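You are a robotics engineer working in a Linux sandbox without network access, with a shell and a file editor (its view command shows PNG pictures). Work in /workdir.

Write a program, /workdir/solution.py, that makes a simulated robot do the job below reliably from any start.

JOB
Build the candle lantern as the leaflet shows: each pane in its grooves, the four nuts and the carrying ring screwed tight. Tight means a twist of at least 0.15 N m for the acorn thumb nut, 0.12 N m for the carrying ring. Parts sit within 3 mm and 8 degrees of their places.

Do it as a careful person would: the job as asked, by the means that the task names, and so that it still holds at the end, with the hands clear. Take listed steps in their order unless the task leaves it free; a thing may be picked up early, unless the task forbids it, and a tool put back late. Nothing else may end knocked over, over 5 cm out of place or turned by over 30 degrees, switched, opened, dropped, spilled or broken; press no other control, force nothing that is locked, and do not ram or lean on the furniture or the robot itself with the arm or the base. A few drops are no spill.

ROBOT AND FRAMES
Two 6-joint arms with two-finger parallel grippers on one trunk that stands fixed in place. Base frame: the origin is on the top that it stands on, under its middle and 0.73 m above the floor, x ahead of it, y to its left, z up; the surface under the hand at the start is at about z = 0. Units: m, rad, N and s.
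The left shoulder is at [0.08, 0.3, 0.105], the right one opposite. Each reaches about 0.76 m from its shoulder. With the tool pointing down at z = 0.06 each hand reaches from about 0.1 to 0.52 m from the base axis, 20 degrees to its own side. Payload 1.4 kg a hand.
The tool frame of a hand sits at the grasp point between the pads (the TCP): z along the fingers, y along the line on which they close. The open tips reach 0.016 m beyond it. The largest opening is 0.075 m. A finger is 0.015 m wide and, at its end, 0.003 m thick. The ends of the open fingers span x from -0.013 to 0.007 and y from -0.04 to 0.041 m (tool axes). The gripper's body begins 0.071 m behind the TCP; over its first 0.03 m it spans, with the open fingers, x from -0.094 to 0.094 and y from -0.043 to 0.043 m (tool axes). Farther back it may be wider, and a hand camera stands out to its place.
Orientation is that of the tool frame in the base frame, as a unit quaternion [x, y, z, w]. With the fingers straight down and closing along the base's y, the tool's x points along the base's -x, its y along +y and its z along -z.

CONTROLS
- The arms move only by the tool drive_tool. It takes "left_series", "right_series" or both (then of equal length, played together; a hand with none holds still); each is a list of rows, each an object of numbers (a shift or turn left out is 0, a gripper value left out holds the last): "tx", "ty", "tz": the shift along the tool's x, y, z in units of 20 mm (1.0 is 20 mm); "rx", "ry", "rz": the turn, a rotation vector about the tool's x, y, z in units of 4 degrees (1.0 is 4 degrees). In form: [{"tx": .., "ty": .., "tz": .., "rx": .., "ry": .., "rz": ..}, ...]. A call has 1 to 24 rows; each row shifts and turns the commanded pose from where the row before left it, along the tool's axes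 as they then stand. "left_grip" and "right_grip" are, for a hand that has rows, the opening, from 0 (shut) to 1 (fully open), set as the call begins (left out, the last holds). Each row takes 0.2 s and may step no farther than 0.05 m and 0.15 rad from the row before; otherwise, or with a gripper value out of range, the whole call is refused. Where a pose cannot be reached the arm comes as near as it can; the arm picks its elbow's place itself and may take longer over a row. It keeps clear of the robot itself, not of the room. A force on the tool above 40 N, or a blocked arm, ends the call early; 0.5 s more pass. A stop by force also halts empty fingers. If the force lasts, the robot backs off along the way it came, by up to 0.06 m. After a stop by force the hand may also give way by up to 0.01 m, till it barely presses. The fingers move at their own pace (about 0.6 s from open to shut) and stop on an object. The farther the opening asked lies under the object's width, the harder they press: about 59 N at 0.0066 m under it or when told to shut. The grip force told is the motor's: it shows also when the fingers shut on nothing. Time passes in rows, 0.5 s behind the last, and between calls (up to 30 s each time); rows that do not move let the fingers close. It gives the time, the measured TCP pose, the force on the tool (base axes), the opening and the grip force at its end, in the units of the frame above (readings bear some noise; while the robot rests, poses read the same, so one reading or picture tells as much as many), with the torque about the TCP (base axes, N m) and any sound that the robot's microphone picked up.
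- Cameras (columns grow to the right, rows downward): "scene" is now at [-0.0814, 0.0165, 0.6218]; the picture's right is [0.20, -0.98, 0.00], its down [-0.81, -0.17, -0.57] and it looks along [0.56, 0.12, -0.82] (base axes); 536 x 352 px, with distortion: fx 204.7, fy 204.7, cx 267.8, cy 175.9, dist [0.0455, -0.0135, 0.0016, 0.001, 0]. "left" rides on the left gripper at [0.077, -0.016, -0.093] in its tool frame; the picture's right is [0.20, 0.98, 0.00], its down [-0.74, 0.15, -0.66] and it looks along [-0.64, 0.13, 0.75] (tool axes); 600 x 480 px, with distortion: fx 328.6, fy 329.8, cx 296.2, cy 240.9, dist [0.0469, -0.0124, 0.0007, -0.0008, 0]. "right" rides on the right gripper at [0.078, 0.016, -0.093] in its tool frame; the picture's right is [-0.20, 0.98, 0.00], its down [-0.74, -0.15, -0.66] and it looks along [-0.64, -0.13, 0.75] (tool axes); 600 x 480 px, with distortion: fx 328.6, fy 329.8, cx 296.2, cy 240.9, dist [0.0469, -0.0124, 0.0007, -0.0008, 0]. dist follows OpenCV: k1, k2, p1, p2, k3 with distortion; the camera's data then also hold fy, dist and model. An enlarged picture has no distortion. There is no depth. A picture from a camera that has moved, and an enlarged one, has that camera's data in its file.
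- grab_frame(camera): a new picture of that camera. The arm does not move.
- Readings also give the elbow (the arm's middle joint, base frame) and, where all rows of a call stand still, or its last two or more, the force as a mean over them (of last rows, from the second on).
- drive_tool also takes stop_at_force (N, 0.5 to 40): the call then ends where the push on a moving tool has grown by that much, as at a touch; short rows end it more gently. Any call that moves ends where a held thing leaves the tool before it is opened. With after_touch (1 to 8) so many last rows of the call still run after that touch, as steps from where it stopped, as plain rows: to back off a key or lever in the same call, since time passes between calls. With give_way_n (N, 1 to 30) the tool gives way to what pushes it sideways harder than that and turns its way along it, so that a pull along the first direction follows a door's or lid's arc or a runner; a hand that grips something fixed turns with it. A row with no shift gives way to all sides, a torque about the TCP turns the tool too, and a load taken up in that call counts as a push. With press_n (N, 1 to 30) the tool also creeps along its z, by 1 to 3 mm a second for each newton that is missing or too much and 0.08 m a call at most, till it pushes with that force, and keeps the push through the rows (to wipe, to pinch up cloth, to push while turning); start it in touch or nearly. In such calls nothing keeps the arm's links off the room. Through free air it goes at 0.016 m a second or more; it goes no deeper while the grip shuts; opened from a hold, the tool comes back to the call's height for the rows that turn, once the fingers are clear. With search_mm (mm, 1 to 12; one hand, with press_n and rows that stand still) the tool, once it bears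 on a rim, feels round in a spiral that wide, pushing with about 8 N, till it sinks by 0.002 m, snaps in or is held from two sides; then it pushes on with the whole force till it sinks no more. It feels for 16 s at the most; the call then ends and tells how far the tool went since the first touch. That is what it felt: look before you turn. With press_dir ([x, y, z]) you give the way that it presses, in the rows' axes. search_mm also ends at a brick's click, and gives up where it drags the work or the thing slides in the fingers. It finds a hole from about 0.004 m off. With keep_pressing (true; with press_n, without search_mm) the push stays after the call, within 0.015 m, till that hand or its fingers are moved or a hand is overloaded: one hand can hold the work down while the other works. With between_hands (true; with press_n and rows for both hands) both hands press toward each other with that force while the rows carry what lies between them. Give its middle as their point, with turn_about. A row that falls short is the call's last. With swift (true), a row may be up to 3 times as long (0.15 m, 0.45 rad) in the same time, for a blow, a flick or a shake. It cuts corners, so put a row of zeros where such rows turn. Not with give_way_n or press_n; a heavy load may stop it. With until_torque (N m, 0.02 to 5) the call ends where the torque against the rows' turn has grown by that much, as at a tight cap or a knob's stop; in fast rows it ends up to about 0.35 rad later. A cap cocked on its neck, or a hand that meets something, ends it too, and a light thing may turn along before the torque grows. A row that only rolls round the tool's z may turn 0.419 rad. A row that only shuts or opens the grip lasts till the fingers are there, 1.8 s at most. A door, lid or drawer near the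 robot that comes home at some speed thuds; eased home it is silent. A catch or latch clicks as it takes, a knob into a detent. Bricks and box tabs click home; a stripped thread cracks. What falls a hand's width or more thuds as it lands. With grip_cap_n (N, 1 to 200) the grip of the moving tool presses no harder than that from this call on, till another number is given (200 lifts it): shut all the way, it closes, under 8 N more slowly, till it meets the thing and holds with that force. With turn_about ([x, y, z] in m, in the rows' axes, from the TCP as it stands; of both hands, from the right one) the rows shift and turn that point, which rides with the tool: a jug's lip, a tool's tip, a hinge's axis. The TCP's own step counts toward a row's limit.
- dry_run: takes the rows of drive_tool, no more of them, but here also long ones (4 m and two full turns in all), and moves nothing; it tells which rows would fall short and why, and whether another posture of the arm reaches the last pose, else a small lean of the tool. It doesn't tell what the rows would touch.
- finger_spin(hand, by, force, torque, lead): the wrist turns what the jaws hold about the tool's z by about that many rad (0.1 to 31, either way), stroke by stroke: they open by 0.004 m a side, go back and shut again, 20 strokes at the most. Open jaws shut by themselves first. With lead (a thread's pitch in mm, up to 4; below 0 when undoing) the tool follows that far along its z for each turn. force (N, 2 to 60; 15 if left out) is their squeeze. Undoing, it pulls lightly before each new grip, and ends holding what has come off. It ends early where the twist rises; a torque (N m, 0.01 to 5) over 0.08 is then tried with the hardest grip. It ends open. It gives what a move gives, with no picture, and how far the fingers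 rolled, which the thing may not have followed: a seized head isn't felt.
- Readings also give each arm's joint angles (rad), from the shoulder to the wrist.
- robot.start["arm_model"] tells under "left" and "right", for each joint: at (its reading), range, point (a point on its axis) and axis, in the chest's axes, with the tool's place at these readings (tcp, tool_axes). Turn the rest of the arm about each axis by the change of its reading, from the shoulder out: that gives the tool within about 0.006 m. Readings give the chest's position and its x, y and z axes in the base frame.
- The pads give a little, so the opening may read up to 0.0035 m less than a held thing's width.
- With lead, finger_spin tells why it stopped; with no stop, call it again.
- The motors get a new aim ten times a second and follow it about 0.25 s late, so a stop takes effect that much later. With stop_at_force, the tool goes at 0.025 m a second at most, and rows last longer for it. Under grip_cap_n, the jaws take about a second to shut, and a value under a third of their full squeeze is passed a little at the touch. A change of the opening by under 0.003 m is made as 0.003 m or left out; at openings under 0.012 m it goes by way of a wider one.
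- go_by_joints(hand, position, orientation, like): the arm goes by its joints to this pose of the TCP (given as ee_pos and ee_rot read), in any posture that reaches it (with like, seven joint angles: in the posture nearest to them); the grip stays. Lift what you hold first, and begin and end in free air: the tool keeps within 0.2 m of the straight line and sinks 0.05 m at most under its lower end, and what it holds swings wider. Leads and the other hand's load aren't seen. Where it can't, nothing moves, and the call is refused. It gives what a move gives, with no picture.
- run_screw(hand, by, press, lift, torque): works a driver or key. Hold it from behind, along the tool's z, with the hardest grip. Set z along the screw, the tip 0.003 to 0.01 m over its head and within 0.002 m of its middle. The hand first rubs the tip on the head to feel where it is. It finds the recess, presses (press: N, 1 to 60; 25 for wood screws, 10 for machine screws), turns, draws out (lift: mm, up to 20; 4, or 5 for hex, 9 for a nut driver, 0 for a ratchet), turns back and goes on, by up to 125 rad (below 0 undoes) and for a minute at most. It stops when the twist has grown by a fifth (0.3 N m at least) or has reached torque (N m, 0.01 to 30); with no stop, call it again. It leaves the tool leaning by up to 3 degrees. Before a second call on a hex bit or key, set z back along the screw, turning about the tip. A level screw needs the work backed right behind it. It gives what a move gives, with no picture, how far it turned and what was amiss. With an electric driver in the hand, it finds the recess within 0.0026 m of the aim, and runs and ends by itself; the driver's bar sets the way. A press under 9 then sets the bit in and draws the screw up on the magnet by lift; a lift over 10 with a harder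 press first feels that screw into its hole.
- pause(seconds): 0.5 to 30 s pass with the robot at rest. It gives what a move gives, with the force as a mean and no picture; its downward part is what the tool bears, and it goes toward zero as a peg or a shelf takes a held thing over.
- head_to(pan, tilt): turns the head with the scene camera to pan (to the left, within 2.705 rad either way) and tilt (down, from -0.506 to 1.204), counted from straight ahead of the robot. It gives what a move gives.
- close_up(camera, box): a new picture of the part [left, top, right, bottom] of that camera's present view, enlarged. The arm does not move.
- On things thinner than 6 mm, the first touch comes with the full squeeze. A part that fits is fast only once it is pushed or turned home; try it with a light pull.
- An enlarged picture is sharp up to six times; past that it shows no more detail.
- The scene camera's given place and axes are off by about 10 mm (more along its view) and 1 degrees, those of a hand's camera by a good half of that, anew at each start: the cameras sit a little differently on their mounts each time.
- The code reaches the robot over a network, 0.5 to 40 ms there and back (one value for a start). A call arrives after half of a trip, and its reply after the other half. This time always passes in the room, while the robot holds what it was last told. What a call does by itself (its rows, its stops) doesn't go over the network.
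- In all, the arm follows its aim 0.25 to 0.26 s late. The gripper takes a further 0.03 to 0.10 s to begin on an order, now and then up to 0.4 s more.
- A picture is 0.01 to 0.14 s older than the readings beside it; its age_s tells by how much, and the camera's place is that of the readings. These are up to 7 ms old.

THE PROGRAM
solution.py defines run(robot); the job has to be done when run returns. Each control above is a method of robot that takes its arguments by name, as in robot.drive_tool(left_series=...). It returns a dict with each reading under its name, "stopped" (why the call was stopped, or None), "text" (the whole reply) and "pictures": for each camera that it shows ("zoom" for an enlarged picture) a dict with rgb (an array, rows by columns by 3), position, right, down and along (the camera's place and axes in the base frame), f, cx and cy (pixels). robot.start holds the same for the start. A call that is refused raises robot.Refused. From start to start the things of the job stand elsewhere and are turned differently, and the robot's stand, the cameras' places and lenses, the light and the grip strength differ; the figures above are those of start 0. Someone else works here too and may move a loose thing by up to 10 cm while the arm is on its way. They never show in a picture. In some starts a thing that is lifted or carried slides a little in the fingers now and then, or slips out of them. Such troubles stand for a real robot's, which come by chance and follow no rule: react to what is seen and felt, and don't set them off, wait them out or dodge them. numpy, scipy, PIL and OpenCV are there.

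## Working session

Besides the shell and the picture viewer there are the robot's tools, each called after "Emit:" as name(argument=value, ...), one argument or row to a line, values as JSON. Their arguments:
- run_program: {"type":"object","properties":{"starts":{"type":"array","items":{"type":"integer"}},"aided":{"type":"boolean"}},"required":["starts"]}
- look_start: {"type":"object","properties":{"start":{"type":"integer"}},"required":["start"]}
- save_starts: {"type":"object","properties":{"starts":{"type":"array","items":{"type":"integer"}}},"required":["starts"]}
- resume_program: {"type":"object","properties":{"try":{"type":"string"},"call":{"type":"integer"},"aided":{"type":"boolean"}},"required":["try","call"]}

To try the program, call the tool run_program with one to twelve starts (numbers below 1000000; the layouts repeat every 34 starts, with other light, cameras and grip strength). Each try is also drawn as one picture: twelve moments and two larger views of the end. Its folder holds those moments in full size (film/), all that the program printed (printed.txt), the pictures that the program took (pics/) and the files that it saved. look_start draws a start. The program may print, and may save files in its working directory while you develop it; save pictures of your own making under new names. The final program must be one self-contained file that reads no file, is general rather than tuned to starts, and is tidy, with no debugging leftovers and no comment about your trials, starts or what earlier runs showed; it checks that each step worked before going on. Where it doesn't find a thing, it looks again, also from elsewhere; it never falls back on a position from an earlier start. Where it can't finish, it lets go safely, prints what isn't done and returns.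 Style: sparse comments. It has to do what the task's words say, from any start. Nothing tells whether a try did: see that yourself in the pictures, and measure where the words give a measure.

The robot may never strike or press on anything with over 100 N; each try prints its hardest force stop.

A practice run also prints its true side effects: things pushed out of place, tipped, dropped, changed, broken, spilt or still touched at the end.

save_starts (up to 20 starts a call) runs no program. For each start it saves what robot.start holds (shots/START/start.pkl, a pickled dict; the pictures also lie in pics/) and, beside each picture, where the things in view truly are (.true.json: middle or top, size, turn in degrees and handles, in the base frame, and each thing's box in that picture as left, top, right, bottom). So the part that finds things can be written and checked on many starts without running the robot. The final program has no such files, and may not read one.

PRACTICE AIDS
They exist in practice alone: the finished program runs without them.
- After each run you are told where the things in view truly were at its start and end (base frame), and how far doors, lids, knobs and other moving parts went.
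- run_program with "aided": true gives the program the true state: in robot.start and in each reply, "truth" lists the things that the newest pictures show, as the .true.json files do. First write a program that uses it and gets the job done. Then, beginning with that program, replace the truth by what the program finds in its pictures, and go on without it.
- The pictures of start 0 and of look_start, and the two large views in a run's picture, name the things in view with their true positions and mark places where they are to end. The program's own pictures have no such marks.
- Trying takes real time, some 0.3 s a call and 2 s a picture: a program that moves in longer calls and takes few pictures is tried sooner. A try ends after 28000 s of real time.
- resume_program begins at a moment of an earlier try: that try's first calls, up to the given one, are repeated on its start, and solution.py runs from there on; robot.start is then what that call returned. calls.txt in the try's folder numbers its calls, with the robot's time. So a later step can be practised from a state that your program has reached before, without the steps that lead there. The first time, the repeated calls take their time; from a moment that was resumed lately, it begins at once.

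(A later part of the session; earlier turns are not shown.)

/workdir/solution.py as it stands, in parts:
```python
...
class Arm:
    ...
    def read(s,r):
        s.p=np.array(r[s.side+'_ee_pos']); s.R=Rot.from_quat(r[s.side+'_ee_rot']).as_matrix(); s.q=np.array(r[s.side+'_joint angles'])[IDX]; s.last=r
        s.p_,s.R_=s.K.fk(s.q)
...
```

Emit:
run_program(
  starts=[6],
  aided=true,
)

```text
start 6: the program ran to its end; ended at 19 s after 10 calls; force stops 0; side effects: none; picture: runs/011_start6/film.png
truly, at the start (base frame, m): lantern base middle [0.28, -0.115, 0.079], turned 129.0 degrees; candle socket middle [0.232, 0.043, 0.018], turned 79.0 degrees; wax candle middle [0.107, 0.062, 0.032], turned -61.0 degrees; grooved corner post middle [0.413, 0.135, 0.01], turned -69.0 degrees; amber pane middle [0.258, -0.397, 0.067], turned -82.0 degrees; grooved corner post middle [0.296, 0.203, 0.01], turned -98.0 degrees; amber pane middle [0.305, -0.39, 0.067], turned -82.0 degrees; grooved corner post middle [0.276, 0.27, 0.01], turned -91.0 degrees; amber pane middle [0.341, -0.384, 0.067], turned -82.0 degrees; grooved corner post middle [0.356, 0.331, 0.01], turned -80.0 degrees; amber pane middle [0.383, -0.378, 0.067], turned -82.0 degrees; lantern roof middle [0.476, -0.038, 0.037], turned -89.0 degrees; acorn thumb nut middle [0.25, -0.278, 0.015], turned -25.0 degrees; acorn thumb nut middle [0.472, -0.185, 0.015], turned 23.0 degrees; acorn thumb nut middle [0.308, 0.108, 0.015], turned -170.0 degrees; acorn thumb nut middle [0.515, -0.291, 0.015], turned 21.0 degrees
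truly, at the end (base frame, m): lantern base middle [0.344, -0.135, 0.079], turned 177.0 degrees; candle socket middle [0.232, 0.043, 0.018], turned 79.0 degrees; wax candle middle [0.107, 0.062, 0.032], turned -61.0 degrees; grooved corner post middle [0.413, 0.135, 0.01], turned -69.0 degrees; amber pane middle [0.258, -0.397, 0.067], turned -82.0 degrees; grooved corner post middle [0.296, 0.203, 0.01], turned -98.0 degrees; amber pane middle [0.305, -0.39, 0.067], turned -82.0 degrees; grooved corner post middle [0.276, 0.27, 0.01], turned -91.0 degrees; amber pane middle [0.341, -0.384, 0.067], turned -82.0 degrees; grooved corner post middle [0.356, 0.331, 0.01], turned -80.0 degrees; amber pane middle [0.383, -0.378, 0.067], turned -82.0 degrees; lantern roof middle [0.476, -0.038, 0.037], turned -89.0 degrees; acorn thumb nut middle [0.25, -0.278, 0.015], turned -25.0 degrees; acorn thumb nut middle [0.472, -0.185, 0.015], turned 23.0 degrees; acorn thumb nut middle [0.308, 0.108, 0.015], turned -170.0 degrees; acorn thumb nut middle [0.515, -0.291, 0.015], turned 21.0 degrees
0.0052 [([0.28, -0.115, 0.079], 128.0, 0)] [0.2, -0.3, -0.4] [-0.09, -0.08, 0.04]
[([0.344, -0.135, 0.079], 177.0, 0)]
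[([0.344, -0.135, 0.079], 177.0, 0)]
```

```bash
cd /workdir
mkdir -p src dev; cat > build.sh <<'EOF'
#!/bin/bash
cd /workdir; python3 - "$@" <<'PY'
import sys,glob
t='\n\n'.join(open(f).read().rstrip('\n')+'\n' for f in sorted(glob.glob('src/*.py')))
open('lib.py','w').write(t)
open('solution.py','w').write(t+''.join('\n\n'+open(f).read() for f in sys.argv[1:]))
PY
python3 -m py_compile solution.py
EOF
chmod +x build.sh
cat > src/10_geom.py <<'EOF'
"""Builds the candle lantern: socket, candle, posts, panes, roof, nuts, ring.

Every part has a shape model whose outline is fitted to the pictures. The arms
are calibrated against the lantern base, and each part is lined up by sight
before it is lowered into its place.
"""
import itertools
import os

os.environ.setdefault("OMP_NUM_THREADS", "1")
os.environ.setdefault("OPENBLAS_NUM_THREADS", "1")

import cv2
import numpy as np
from scipy.spatial import ConvexHull
from scipy.spatial.transform import Rotation

cv2.setNumThreads(1)
PI = np.pi
DEG = PI / 180
MM = 0.001
X, Y, Z = 0, 1, 2


class Trouble(Exception):
    """A step did not work out."""


# ---------------------------------------------------------------- geometry

def turn(axis, angle):
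    angle = np.asarray(angle, float)
    T = np.zeros(angle.shape + (4, 4))
    i, j = (axis + 1) % 3, (axis + 2) % 3
    T[..., axis, axis] = T[..., 3, 3] = 1
    T[..., i, i] = T[..., j, j] = np.cos(angle)
    T[..., j, i] = np.sin(angle)
    T[..., i, j] = -T[..., j, i]
    return T


def shift(x=0.0, y=0.0, z=0.0):
    v = np.stack(np.broadcast_arrays(x, y, z), -1)
    T = np.tile(np.eye(4), v.shape[:-1] + (1, 1))
    T[..., :3, 3] = v
    return T


def inv(T):
    out = np.zeros_like(T)
    out[..., :3, :3] = np.swapaxes(T[..., :3, :3], -1, -2)
    out[..., :3, 3:] = -out[..., :3, :3] @ T[..., :3, 3:]
    out[..., 3, 3] = 1
    return out


def apply(T, points):
    return np.asarray(points) @ np.swapaxes(T[..., :3, :3], -1, -2) + (T[..., None, :3, 3] if T.ndim > 2 else T[:3, 3])


def from_twist(x):
    x = np.asarray(x, float)
    T = shift(x[..., 0], x[..., 1], x[..., 2])
    T[..., :3, :3] = Rotation.from_rotvec(x[..., 3:]).as_matrix()
    return T


def to_twist(T):
    return np.concatenate([T[..., :3, 3], Rotation.from_matrix(T[..., :3, :3]).as_rotvec()], -1)


def between(A, B, t):
    """Poses on the straight way from A to B."""
    return A @ from_twist(np.multiply.outer(t, to_twist(inv(A) @ B)))


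def flat(x, y, yaw=0.0, z=0.0):
    return shift(x, y, z) @ turn(Z, yaw)


def yaw_of(T):
    return np.arctan2(T[..., 1, 0], T[..., 0, 0])


def lean_of(T):
    return np.arccos(np.clip(T[..., 2, 2], -1, 1))


def wrap(angle, period=2 * PI):
    return (angle + period / 2) % period - period / 2


def norm(v):
    return np.sqrt(np.sum(np.square(v), -1))


def unit(v):
    return v / (norm(v)[..., None] + 1e-12)


def grid(*axes):
    return [a.ravel() for a in np.meshgrid(*axes, indexing="ij")]


def degrees(first, last, step):
    return np.arange(first, last + step / 2, step) * DEG


def spread(x, y, z, rx, ry, rz):
    """Standard deviations of a pose, given in mm and degrees."""
    return np.array([x * MM, y * MM, z * MM, rx * DEG, ry * DEG, rz * DEG])


def tool(heading, tilt):
    """Fingers tilted from straight down toward the heading, closing level."""
    return turn(Z, heading) @ turn(Y, PI - np.asarray(tilt))


class Frame:
    def __init__(self, name, T=None, parent=None, shape=None):
        self.name, self.parent, self.shape = name, parent, shape
        self.T = np.eye(4) if T is None else T

    @property
    def pose(self):
        return self.T if self.parent is None else self.parent.pose @ self.T

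    def put(self, pose):
        self.T = pose if self.parent is None else inv(self.parent.pose) @ pose

    def attach(self, parent):
        pose = self.pose
        self.parent = parent
        self.put(pose)

    def under(self, frame):
        return self is frame or (self.parent is not None and self.parent.under(frame))
EOF
cat > src/20_shapes.py <<'EOF'
# ------------------------------------------------------------------ shapes

NOTHING, DARK, BRASS, COPPER, STEEL, SILVER, WAX, AMBER, WOOD = range(9)
MAX_PLANES = 14

ROD_AT, ROD_TOP, FLOOR, RIM = 0.0522, 0.157, 0.018, 0.0228
POST_HALF, POST_LENGTH = 0.01, 0.125
PANE_HALF, PANE_HEIGHT = 0.0465, 0.123
ROOF_PLATE, ROOF_CAP, STUD_TOP = 0.0025, 0.0605, 0.073
CUP_FLOOR, CUP_TOP, PEG_TOP = 0.02, 0.036, 0.028
HOOP_AT, HOOP_RADIUS, HOOP_HALF = 0.036, 0.021, 0.004
RACK_SLOT = 0.006
CORNERS = [flat(0, 0, k * PI / 2) @ shift(-ROD_AT, -ROD_AT) for k in range(4)]
SIDES = [flat(0, 0, k * PI / 2) @ shift(0, -ROD_AT) for k in range(4)]


class Shape:
    """Convex solids, the edges that can form their outline, and surface points."""

    def __init__(self, spacing=0.004):
        self.spacing = spacing
        self.edges = np.zeros((0, 13))
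        self.cones = []
        self.planes = np.zeros((0, MAX_PLANES, 4))
        self.stuff = np.zeros(0, int)
        self.corners = np.zeros((0, 3))
        self.cloud = np.zeros((0, 3))

    def solid(self, corners, stuff, outline=True, cloud=True):
        corners = np.asarray(corners, float)
        hull = ConvexHull(corners)
        planes = hull.equations[np.unique(hull.equations.round(5) + 0.0, axis=0, return_index=True)[1]]
        self.planes = np.r_[self.planes, [planes[np.arange(MAX_PLANES) % len(planes)]]]
        self.stuff = np.r_[self.stuff, stuff]
        self.corners = np.r_[self.corners, corners]
        for i, j in zip(*np.nonzero(hull.neighbors > np.arange(len(hull.simplices))[:, None])):
            n1, n2 = hull.equations[i, :3], hull.equations[hull.neighbors[i, j], :3]
            if outline and n1 @ n2 < 0.999:
                self.line(*corners[np.delete(hull.simplices[i], j)], n1, n2, stuff)
        for a, b, c in corners[hull.simplices] if cloud else ():
            a, b, c = min(((a, b, c), (b, c, a), (c, a, b)), key=lambda p: -norm(p[1] - p[2]))
            s, t = grid(*(np.linspace(0, 1, int(norm(p - a) / 0.011) + 2) for p in (b, c)))
            self.cloud = np.r_[self.cloud, (a + np.outer(s, b - a) + np.outer(t, c - a))[s + t < 1.001]]
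        self.cloud = np.unique(self.cloud.round(4), axis=0)
        return self

    def box(self, xs, ys, zs, stuff, **options):
        return self.solid(list(itertools.product(xs, ys, zs)), stuff, **options)

    def line(self, a, b, n1, n2, stuff):
        count = max(2, int(norm(b - a) / self.spacing))
        t = (np.arange(count) + 0.5) / count
        rest = np.tile(np.r_[unit(b - a), n1, n2, stuff], (count, 1))
        self.edges = np.r_[self.edges, np.c_[a + np.outer(t, b - a), rest]]

    def lathe(self, profile, stuff, T=np.eye(4), outline=True, hollow=False):
        """A turned body; the profile is (radius, height) in mm, with the material on its left."""
        p = np.array(profile, float) * MM
        step = np.diff(p, axis=0)
        normal = unit(np.c_[step[:, 1], -step[:, 0]])

        def circle(r, z, count):
            a = 2 * PI * np.arange(count) / count
            return np.c_[r * np.cos(a), r * np.sin(a), np.full(count, z)]

        for (r0, z0), (r1, z1), n in zip(p, p[1:], normal):
            if z1 > z0 and not hollow:
                self.solid(apply(T, np.r_[circle(r0, z0, 12), circle(r1, z1, 12)]), stuff, False, False)
            if z1 > z0 and outline:
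                self.cones.append((T, r0, z0, r1, z1, n, stuff))
            for t in np.linspace(0, 1, int(np.hypot(r1 - r0, z1 - z0) / 0.008) + 2)[1:]:
                r = r0 + t * (r1 - r0)
                self.cloud = np.r_[self.cloud, apply(T, circle(r, z0 + t * (z1 - z0), int(r * 700) + 3))]
        for (r, z), n1, n2 in zip(p[1:], normal, normal[1:]):
            if outline and n1[0] * n2[1] - n1[1] * n2[0] > 0:
                count = max(12, int(2 * PI * r / self.spacing))
                parts = [np.cross([0, 0, 1], circle(1, 0, count)), circle(*n1, count), circle(*n2, count)]
                rows = [apply(T, circle(r, z, count))] + [v @ T[:3, :3].T for v in parts] + [np.full(count, stuff)]
                self.edges = np.r_[self.edges, np.column_stack(rows)]
        return self

    def outline(self, eye):
        """Rows of point, tangent, outward direction and material, as seen from the eye."""
        e = self.edges
        facing = [np.sum((eye - e[:, :3]) * e[:, k:k + 3], 1) > 0 for k in (6, 9)]
        e = e[facing[0] != facing[1]]
        rows = [np.c_[e[:, :6], e[:, 6:9] + e[:, 9:12], e[:, 12]]]
        for T, r0, z0, r1, z1, n, stuff in self.cones:
            x, y, z = T[:3, :3].T @ (eye - T[:3, 3])
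            cosine = (n[0] * r0 + n[1] * (z0 - z)) / (n[0] * np.hypot(x, y) + 1e-9)
            count = int(np.hypot(r1 - r0, z1 - z0) / self.spacing + 0.6)
            if abs(cosine) < 1 and count:
                t = np.tile((np.arange(count) + 0.5) / count, 2)
                a = np.arctan2(y, x) + np.repeat([-1, 1], count) * np.arccos(cosine)
                r, c, s, one = r0 + t * (r1 - r0), np.cos(a), np.sin(a), np.ones(2 * count)
                along = unit(np.c_[(r1 - r0) * c, (r1 - r0) * s, (z1 - z0) * one])
                out = np.c_[n[0] * c, n[0] * s, n[1] * one]
                point = apply(T, np.c_[r * c, r * s, z0 + t * (z1 - z0)])
                rows.append(np.c_[point, along @ T[:3, :3].T, out @ T[:3, :3].T, stuff * one])
        return np.vstack(rows)


def base_shape():
    s = Shape(0.005).box((-0.066, 0.066), (-0.066, 0.066), (0.0108, RIM), DARK)
    s.lathe([(4, 18), (4, 26), (2.8, 28), (0, 28)], DARK, outline=False)
    for T in CORNERS:
        s.spacing = 0.008
        s.lathe([(2.8, 18), (2.8, 144)], STEEL, T)
        s.spacing = 0.002
        s.lathe([(2.8, 144), (2.8, 155.8), (1.8, 157), (0, 157)], SILVER, T)
    return s


def roof_shape():
    s = Shape().box((-0.066, 0.066), (-0.066, 0.066), (0, ROOF_PLATE), COPPER)
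    s.lathe([(49, 2.5), (17.2, 36), (17.2, 57.5), (20, 57.5), (20, 60.5), (0, 60.5)], COPPER)
    s.spacing = 0.002
    return s.lathe([(2.8, 60.5), (2.8, 72), (1.8, 73), (0, 73)], SILVER)


def ring_shape():
    s = Shape(0.002).lathe([(0, 0), (13, 0), (13, 12), (7, 18), (0, 18)], DARK)
    hoop = shift(z=HOOP_AT) @ turn(X, PI / 2)
    s.lathe([(18, -4), (21, -4), (21, 4), (15.5, 4), (15.5, -4), (18, -4)], DARK, hoop, hollow=True)
    for k in range(8):
        corners = [(r * np.cos(a), r * np.sin(a), z) for r in (0.016, 0.021) for a in (k * PI / 4, (k + 1) * PI / 4)
                   for z in (-HOOP_HALF, HOOP_HALF)]
        s.solid(apply(hoop, corners), DARK, False, False)
    return s


def finger_shape(side):
    """The pad lies at y = 0. Levels give z, the x of the slanted edge and the thickness."""
    levels = np.array([(16, -5, 3), (0, -19, 6), (-30, -45, 14), (-55, -90, 28), (-71, -95, 28)]) * MM
    s = Shape(0.002)
    for pair in zip(levels, levels[1:]):
        corners = [(x, side * y, z) for z, back, thick in pair for x in (back, 0.006) for y in (0, thick)]
        s.solid(corners, DARK, outline=pair[1][0] > -0.04)
    return s


def hand_shape(side):
    s = Shape().box((-0.094, 0.007), (-0.043, 0.043), (-0.09, -0.071), DARK, outline=False)
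    s.box((-0.094, -0.07), (-0.02, 0.02), (-0.11, -0.09), DARK, outline=False)
    return s.lathe([(30, -196), (30, -90)], DARK, shift(-0.044), outline=False)


def camera_shape(side):
    def cube(centre, half):
        return [np.add(centre, d) for d in itertools.product((-half, half), repeat=3)]

    s = Shape().solid(cube((0.083, -0.017 * side, -0.104), 0.016), DARK, outline=False)
    return s.solid(cube((-0.02, 0, -0.118), 0.005) + cube((0.07, -0.015 * side, -0.108), 0.005), DARK, outline=False)


SHAPES = {
    "base": base_shape(),
    "socket": Shape(0.002).lathe([(0, 0), (13.1, 0), (13.1, 7), (9, 9), (9, 16), (27.2, 16), (27.2, 19), (21.4, 19),
                                  (21.4, 36), (0, 36)], BRASS),
    "candle": Shape(0.003).lathe([(0, 0), (16.7, 0), (17.6, 1), (17.6, 63), (16.7, 64), (0, 64)], WAX)
    .lathe([(1, 64), (1, 72)], DARK, outline=False),
    "post": Shape(0.003).box((-POST_HALF, POST_HALF), (-POST_HALF, POST_HALF), (0, POST_LENGTH), DARK),
    "pane": Shape().box((-PANE_HALF, PANE_HALF), (-0.0015, 0.0015), (0, PANE_HEIGHT), AMBER),
    "rack": Shape(0.006).box((-0.06, 0.06), (-0.085, 0.085), (0, 0.03), WOOD),
    "roof": roof_shape(),
    "nut": Shape(0.0012).lathe([(0, 0), (9.05, 0), (9.05, 5), (11.05, 7), (11.05, 19.3), (6.1, 26), (2.5, 28.7),
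                                (0, 29)], BRASS),
    "ring": ring_shape(),
}
EOF
cat > src/30_vision.py <<'EOF'
# ------------------------------------------------------------------ vision

# Which way brightness and warmth change when leaving a material for the background.
CONTRAST = np.zeros((9, 3))
CONTRAST[DARK] = 1, 0, 0
CONTRAST[[BRASS, COPPER, AMBER]] = 0, -1, 0
CONTRAST[[STEEL, SILVER]] = 0, 1, 0


class View:
    """A picture and the frame of the camera that took it."""

    def __init__(self, picture, frame):
        self.frame, self.rgb = frame, picture["rgb"]
        self.size = np.array(self.rgb.shape[1::-1])
        self.f = np.array([picture["f"], picture.get("fy", picture["f"])])
        self.centre = np.array([picture["cx"], picture["cy"]])
        self.dist = np.array(picture.get("dist", np.zeros(5)), float)
        self.told = shift(*picture["position"])
        axes = np.column_stack([picture[k] for k in ("right", "down", "along")])
        self.told[:3, :3] = Rotation.from_matrix(axes).as_matrix()
        r, g, b = np.moveaxis(cv2.GaussianBlur(self.rgb.astype(np.float32), (0, 0), 0.7), 2, 0)
        light = (r + g + b) / 3
        self.tones = np.dstack([32 * np.sqrt(light + 8) - 90, 150 * (r - b) / (light + 30),
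                                75 * (r + b - 2 * g) / (light + 30)])

    def pixel(self, local):
        p = local[..., :2] / np.maximum(local[..., 2:], 1e-3)
        k1, k2, p1, p2, _ = self.dist
        x, y = p[..., 0], p[..., 1]
        r2 = np.minimum(x * x + y * y, 3)
        scale = 1 + k1 * r2 + k2 * r2 * r2
        return np.stack([x * scale + 2 * p1 * x * y + p2 * (r2 + 2 * x * x),
                         y * scale + 2 * p2 * x * y + p1 * (r2 + 2 * y * y)], -1) * self.f + self.centre

    def project(self, points):
        return self.pixel(apply(inv(self.frame.pose), points))

    def inside(self, uv, border=3):
        return np.all((uv > border) & (uv < self.size - 1 - border), -1)

    def on_level(self, uv, z):
        """Where the rays through these pixels meet the height z."""
        matrix = np.array([[self.f[0], 0, self.centre[0]], [0, self.f[1], self.centre[1]], [0, 0, 1]])
        p = cv2.undistortPoints(np.asarray(uv, float).reshape(-1, 1, 2), matrix, self.dist)[:, 0]
        T = self.frame.pose
        ray = np.c_[p, np.ones(len(p))] @ T[:3, :3].T
        return T[:3, 3] + ray * ((z - T[2, 3]) / np.minimum(ray[:, 2], -1e-3))[:, None]

    def sample(self, uv, image=None):
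        image = self.tones if image is None else image
        rows = uv.reshape(-1, uv.shape[-2], 2).astype(np.float32)
        parts = [cv2.remap(image, rows[k:k + 30000], None, cv2.INTER_LINEAR, borderMode=cv2.BORDER_REPLICATE)
                 for k in range(0, len(rows), 30000)]
        return np.concatenate(parts).reshape(uv.shape[:-1] + image.shape[2:])


class Solids:
    """The convex solids of some frames, for casting rays."""

    def __init__(self, frames, wider=()):
        planes, stuff = [np.zeros((0, MAX_PLANES, 4))], [np.zeros(0, int)]
        for f in frames:
            planes.append(f.shape.planes @ inv(f.pose) - [0, 0, 0, 0.0015 * (f in wider)])
            stuff.append(f.shape.stuff)
        self.planes, self.stuff = np.concatenate(planes).astype(np.float32), np.concatenate(stuff)
        self.planes, self.stuff = self.planes[self.stuff != AMBER], self.stuff[self.stuff != AMBER]

    def cast(self, eye, points):
        """Distance to the first solid on each ray through the points, and its material."""
        if not len(self.planes) or not len(points):
            return np.full(len(points), np.inf), np.zeros(len(points), int)
        planes = self.planes.transpose(1, 0, 2)
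        height = (planes[..., :3] @ eye.astype(np.float32) + planes[..., 3])[..., None]
        slope = planes[..., :3] @ unit(points - eye).T.astype(np.float32)
        slope[slope == 0] = 1e-9
        t = -height / slope
        enter, leave = np.where(slope < 0, t, -1).max(0), np.where(slope > 0, t, 9).min(0)
        enter = np.where((enter < leave) & (enter > 0.02), enter, np.inf)
        first = enter.min(0)
        return first, np.where(np.isfinite(first), self.stuff[enter.argmin(0)], NOTHING)


def visible_outline(body, eye, solids, margin=0.0012):
    """The body's outline rows that nothing hides, with the contrast that each should show."""
    T = body.pose
    rows = body.shape.outline(apply(inv(T), eye))
    points = apply(T, rows[:, :3])
    across = unit(np.cross(rows[:, 3:6] @ T[:3, :3].T, points - eye))
    across *= np.sign(np.sum(across * (rows[:, 6:9] @ T[:3, :3].T), 1))[:, None]
    depth, stuff = norm(points - eye), rows[:, 9].astype(int)
    inner, front = solids.cast(eye, points - 0.3 * margin * across)
    outer, behind = solids.cast(eye, points + margin * across)
    free = ((inner > depth - 0.001) | ((front == stuff) & (inner > depth - 0.012))) & (outer > depth - 0.001)
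    contrast = np.where((behind == DARK)[:, None], [-1, 0, 0], CONTRAST[stuff])
    contrast[(behind > DARK) & (stuff != DARK)] = 0
    keep = free & (behind != stuff)
    return rows[keep], contrast[keep]


class Trace:
    """The outline of one body in one view, and where the picture shows it."""

    def __init__(self, view, body, solids):
        self.view, self.body = view, body
        self.rows, self.contrast = visible_outline(body, view.frame.pose[:3, 3], solids)
        self.project()
        keep = view.inside(self.uv, 4) & (self.depth > 0.03)
        self.rows, self.contrast = self.rows[keep], self.contrast[keep]
        self.project()

    def project(self):
        view, T = self.view, self.body.pose
        self.points = apply(T, self.rows[:, :3])
        camera = view.frame.pose
        local = apply(inv(camera), self.points)
        R = camera[:3, :3].T @ T[:3, :3]
        self.uv, self.depth = view.pixel(local), local[:, 2]
        self.along = unit(view.pixel(local + 1e-4 * self.rows[:, 3:6] @ R.T) - self.uv)
        self.across = self.along[:, ::-1] * [-1, 1]
        outward = view.pixel(local + 1e-4 * self.rows[:, 6:9] @ R.T) - self.uv
        self.across *= np.where(np.sum(self.across * outward, 1) < 0, -1, 1)[:, None]
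        n = self.across * view.f / np.maximum(local[:, 2:], 1e-3)
        self.slope = np.c_[n, -np.sum(n * local[:, :2], 1) / np.maximum(self.depth, 1e-3)] @ camera[:3, :3].T
        self.sigma = np.hypot(0.4, 0.12 * MM * norm(self.slope))

    def jacobian(self, frames):
        """Pixels across the outline for each twist of each frame."""
        blocks = []
        for f in frames:
            T = f.pose
            a = self.slope @ T[:3, :3] * (self.body.under(f) - self.view.frame.under(f))
            blocks.append(np.c_[a, np.cross(apply(inv(T), self.points), a)])
        return np.hstack(blocks)

    def strength(self, offsets):
        """Edge strength from 0 to 1 at these evenly spaced offsets across the outline."""
        step = offsets[..., 1:2] - offsets[..., :1]
        reach = np.maximum(0.9, step)[..., None] * self.across[:, None]
        uv = self.uv[:, None] + offsets[..., None] * self.across[:, None]
        side = (1 + self.sigma)[:, None, None] * self.along[:, None]
        change = sum(self.view.sample(uv + k * side + reach) - self.view.sample(uv + k * side - reach)
                     for k in (-1, 0, 1)) / 3
        size = norm(change) * np.where(np.sum(change * self.contrast[:, None], 2) < 0, 0.2, 1)
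        return size ** 2 / (size ** 2 + 14 ** 2), size

    def match(self, middle, width):
        """Finds the nearest strong edge within width sigmas of the middle."""
        t = np.linspace(-1, 1, 2 * int(2.5 * width) + 3)
        offsets = np.reshape(middle, (-1, 1)) + (width + 1) * self.sigma[:, None] * t
        sure, size = self.strength(offsets)
        peak = (size[:, 1:-1] >= size[:, :-2]) & (size[:, 1:-1] > size[:, 2:])
        k = np.argmax(peak * size[:, 1:-1] * np.exp(-1.2 * t[1:-1] ** 2), 1)
        i = np.arange(len(k))
        a, b, c = (size[i, k + j] for j in range(3))
        fine = np.clip(0.5 * (a - c) / np.minimum(a - 2 * b + c, -1e-6), -0.5, 0.5)
        offset = offsets[i, k + 1] + fine * (offsets[:, 1] - offsets[:, 0])
        self.found = self.uv + offset[:, None] * self.across
        self.sure = sure[i, k + 1] * peak[i, k]

    def miss(self):
        return np.sum((self.found - self.uv) * self.across, 1) / self.sigma

    def weight(self, width):
        share = min(1, 30 / max(1, self.sure.sum()))
        return share * self.sure / (1 + (self.miss() / width) ** 2) ** 2

    def agreement(self):
        return (self.sure > 0.3) & (abs(self.miss()) < 2.5)


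def rough_offsets(traces, frames, sigmas):
    """Searches the uncertain poses for the one whose outline lies best on the picture's edges."""
    J = np.vstack([t.jacobian(frames) for t in traces]) * sigmas
    U, S, _ = np.linalg.svd(J, full_matrices=False)
    modes = (U * S)[:, :6]
    reach = min(3 * np.percentile(norm(modes), 80) + 3, 150)
    offsets = np.linspace(-reach, reach, int(min(2 * reach, 100)) + 1)
    step = offsets[1] - offsets[0]
    table = np.vstack([t.strength(np.tile(offsets, (len(t.uv), 1)))[0] for t in traces]).astype(np.float32)
    table -= 0.7 * cv2.blur(table, (15, 1))
    rng = np.random.default_rng(0)
    use = rng.permutation(len(table))[:160]
    best, scale = np.zeros((1, modes.shape[1])), 1.1
    for count, keep in ((900, 10), (60, 6), (70, 4), (70, 2), (90, 1)):
        x = (best[:, None] + scale * rng.normal(size=(len(best), count, modes.shape[1]))).reshape(-1, modes.shape[1])
        x = np.r_[best, x]
        blur = max(0.6, 0.2 * scale * np.median(norm(modes)) / step)
        smooth = np.pad(cv2.GaussianBlur(table[use], (0, 1), blur), ((0, 0), (1, 1)))
        index = np.clip(np.rint((x @ modes[use].T + reach) / step) + 1, 0, len(offsets) + 1).astype(int)
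        score = smooth[np.arange(len(use)), index].mean(1)
        score -= 0.012 * abs(score.max()) * np.sum(x * x, 1)
        best, scale = x[np.argsort(-score)[:keep]], scale * 0.42
    return np.split(modes @ best[0], np.cumsum([len(t.uv) for t in traces])[:-1])


class Fit:
    """Moves the free frames so that the bodies' outlines match the views.

    groups: lists of bodies that are searched for together; free: {frame: standard deviations}.
    """

    def __init__(self, views, groups, free, others=(), search=True):
        self.frames = list(free)
        self.sigmas = np.concatenate([free[f] for f in self.frames])
        self.before = [f.T for f in self.frames]
        bodies = [b for g in groups for b in g]
        blockers = [f for f in others if f not in bodies]
        self.x = np.zeros(len(self.sigmas))
        self.covariance = np.diag(self.sigmas ** 2)
        for round_, width in enumerate((4, 4, 3, 2.5, 2.5)):
            if round_ in (0, 2):
                solids = Solids(bodies + blockers, blockers)
                self.traces = [t for t in (Trace(v, b, solids) for v in views for b in bodies) if len(t.uv) > 3]
            middles = {}
            if search and round_ == 0:
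                for view, group in itertools.product(views, groups):
                    some = [t for t in self.traces if t.view is view and t.body in group]
                    if sum(len(t.uv) for t in some) > 12:
                        middles.update(zip(some, rough_offsets(some, self.frames, self.sigmas)))
            for t in self.traces:
                t.match(middles.get(t, 0), width)
            for tolerance in (30, 8, 3) if middles else (width, 2):
                self.solve(tolerance)

    def solve(self, tolerance):
        A, b = np.eye(len(self.x)), -self.x
        for t in self.traces:
            J = t.jacobian(self.frames) * self.sigmas / t.sigma[:, None]
            weighted = J.T * t.weight(tolerance)
            A, b = A + weighted @ J, b + weighted @ t.miss()
        self.x = self.x + np.linalg.solve(A, b)
        self.covariance = np.linalg.inv(A) * np.outer(self.sigmas, self.sigmas)
        for f, T, twist in zip(self.frames, self.before, (self.x * self.sigmas).reshape(-1, 6)):
            f.T = T @ from_twist(twist)
        for t in self.traces:
            t.project()

    def undo(self):
        for f, T in zip(self.frames, self.before):
            f.T = T

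    def quality(self, *bodies, view=None):
        """The share of the expected outline that the pictures show."""
        hits = [t.agreement() for t in self.traces if t.body in bodies and view in (None, t.view)]
        return sum(h.sum() for h in hits) / (sum(map(len, hits)) + 4)

    def information(self, view, *bodies):
        """What the view tells about the pose of its camera relative to the bodies."""
        A = np.zeros((6, 6))
        for t in self.traces:
            if t.view is view and t.body in bodies:
                J = t.jacobian([view.frame]) / t.sigma[:, None]
                A += J.T * t.weight(2) @ J
        return A
EOF
cat > dev/util.py <<'EOF'
import sys; sys.path.insert(0,'/workdir')
from lib import *
import pickle
from PIL import Image
np.set_printoptions(precision=2,suppress=True,linewidth=200)
def overlay(fit,view,sc=1,crop=False,gamma=0.7):
    im=cv2.resize((255*(view.rgb/255)**gamma).astype(np.uint8),None,fx=sc,fy=sc,interpolation=cv2.INTER_CUBIC)
    U=[]
    for t in fit.traces:
        if t.view is view:
            U.append(t.uv)
            for p,a in zip(t.uv,t.agreement()): cv2.circle(im,tuple(np.round(((p+0.5)*sc-0.5)*4).astype(int)),4,(0,255,0) if a else (255,0,0),-1,cv2.LINE_AA,2)
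    if crop and U:
        U=np.vstack(U)*sc;a=np.maximum(U.min(0)-25,0).astype(int);b=(U.max(0)+25).astype(int);im=im[a[1]:b[1],a[0]:b[0]]
    return im
def montage(ims,cols,f='/tmp/a.png'):
    w=max(i.shape[1] for i in ims);h=max(i.shape[0] for i in ims);W=np.zeros((h*((len(ims)+cols-1)//cols),w*cols,3),np.uint8)
    for k,i in enumerate(ims): W[k//cols*h:k//cols*h+i.shape[0],k%cols*w:k%cols*w+i.shape[1]]=i
    Image.fromarray(W).save(f)
def mmdeg(x): return np.r_[x[:3]*1000,x[3:]/DEG]
def readpose(r,side):
    T=shift(*r[side+'_ee_pos']);T[:3,:3]=Rotation.from_quat(r[side+'_ee_rot']).as_matrix();return T
EOF
./build.sh; cat > dev/f1.py <<'EOF'
from util import *
import time
LOG,st=pickle.load(open('/workdir/runs/008_start6/log.pkl','rb'))
ims=[]
for side in('left','right'):
    v0=View(st['pictures'][side],None);cam=Frame('cam',inv(readpose(st,side))@v0.told)
    for l in [l for l in LOG if l['tag']=='fing' and l['cam']==side][:5]:
        v=View(l['pic'],cam);F=[Frame('f',shift(0,s*l['gap']/2),None,finger_shape(s)) for s in(1,-1)]
        t0=time.time();f=Fit([v],[F],{cam:spread(4,4,6,.6,.6,.6)});print(side,l['gap'],f.quality(*F),mmdeg(f.x*f.sigmas),time.time()-t0);ims.append(overlay(f,v,2.5,True));f.undo()
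montage([ims[0],ims[2],ims[5],ims[8]],2)
EOF
cd dev; python3 f1.py
```

```text
left 0.0749 0.6412213740458015 [-2.6   5.29  1.71  0.51  0.46 -0.17] 0.017667770385742188
left 0.0499 0.6402877697841727 [-1.97  4.34  1.91  0.19  0.24  0.07] 0.017064332962036133
left 0.025 0.7254901960784313 [ 0.74  3.76  1.55  0.03 -0.97  0.56] 0.016730070114135742
left 0.0081 0.603448275862069 [-0.51  2.67 -0.28 -0.7  -0.45  0.08] 0.015671730041503906
left 0.0 0.4576271186440678 [-0.69 -0.88  7.79 -0.13 -0.28 -0.28] 0.013188600540161133
right 0.0749 0.6335877862595419 [-0.06  3.64 -4.61  1.08 -0.06 -0.67] 0.017513513565063477
right 0.0499 0.6014492753623188 [-0.31  1.5  -4.08  0.33  0.02 -1.17] 0.016613483428955078
right 0.025 0.7156862745098039 [-1.53  1.33 -4.21  0.29  0.58 -1.54] 0.016338109970092773
right 0.0081 0.627906976744186 [-0.76  0.37 -3.34  0.01  0.3  -1.51] 0.01610851287841797
right 0.0 0.4915254237288136 [ 0.51 -3.36  1.88  0.15 -0.3  -0.29] 0.013248920440673828
```

```bash
cd /workdir; ls; ls src dev runs; cat build.sh; wc src/*.py
```

```text
__pycache__
a1.py
a2.py
a3.py
a4.py
build.sh
dev
k2.py
kin.py
lib.py
pics
runs
shots
solution.py
src
start0
tools
v0.py
x0.py
dev:
f1.py
util.py

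runs:
001_start0
003_start6
004_start6
005_start6
006_start1
006_start6
007_start6
008_start6
009_start6
010_start6
011_start6

src:
10_geom.py
20_shapes.py
30_vision.py
#!/bin/bash
cd /workdir; python3 - "$@" <<'PY'
import sys,glob
t='\n\n'.join(open(f).read().rstrip('\n')+'\n' for f in sorted(glob.glob('src/*.py')))
open('lib.py','w').write(t)
open('solution.py','w').write(t+''.join('\n\n'+open(f).read() for f in sys.argv[1:]))
PY
python3 -m py_compile solution.py
  137   504  3555 src/10_geom.py
  169  1143  8502 src/20_shapes.py
  255  1656 12788 src/30_vision.py
  561  3303 24845 total
```

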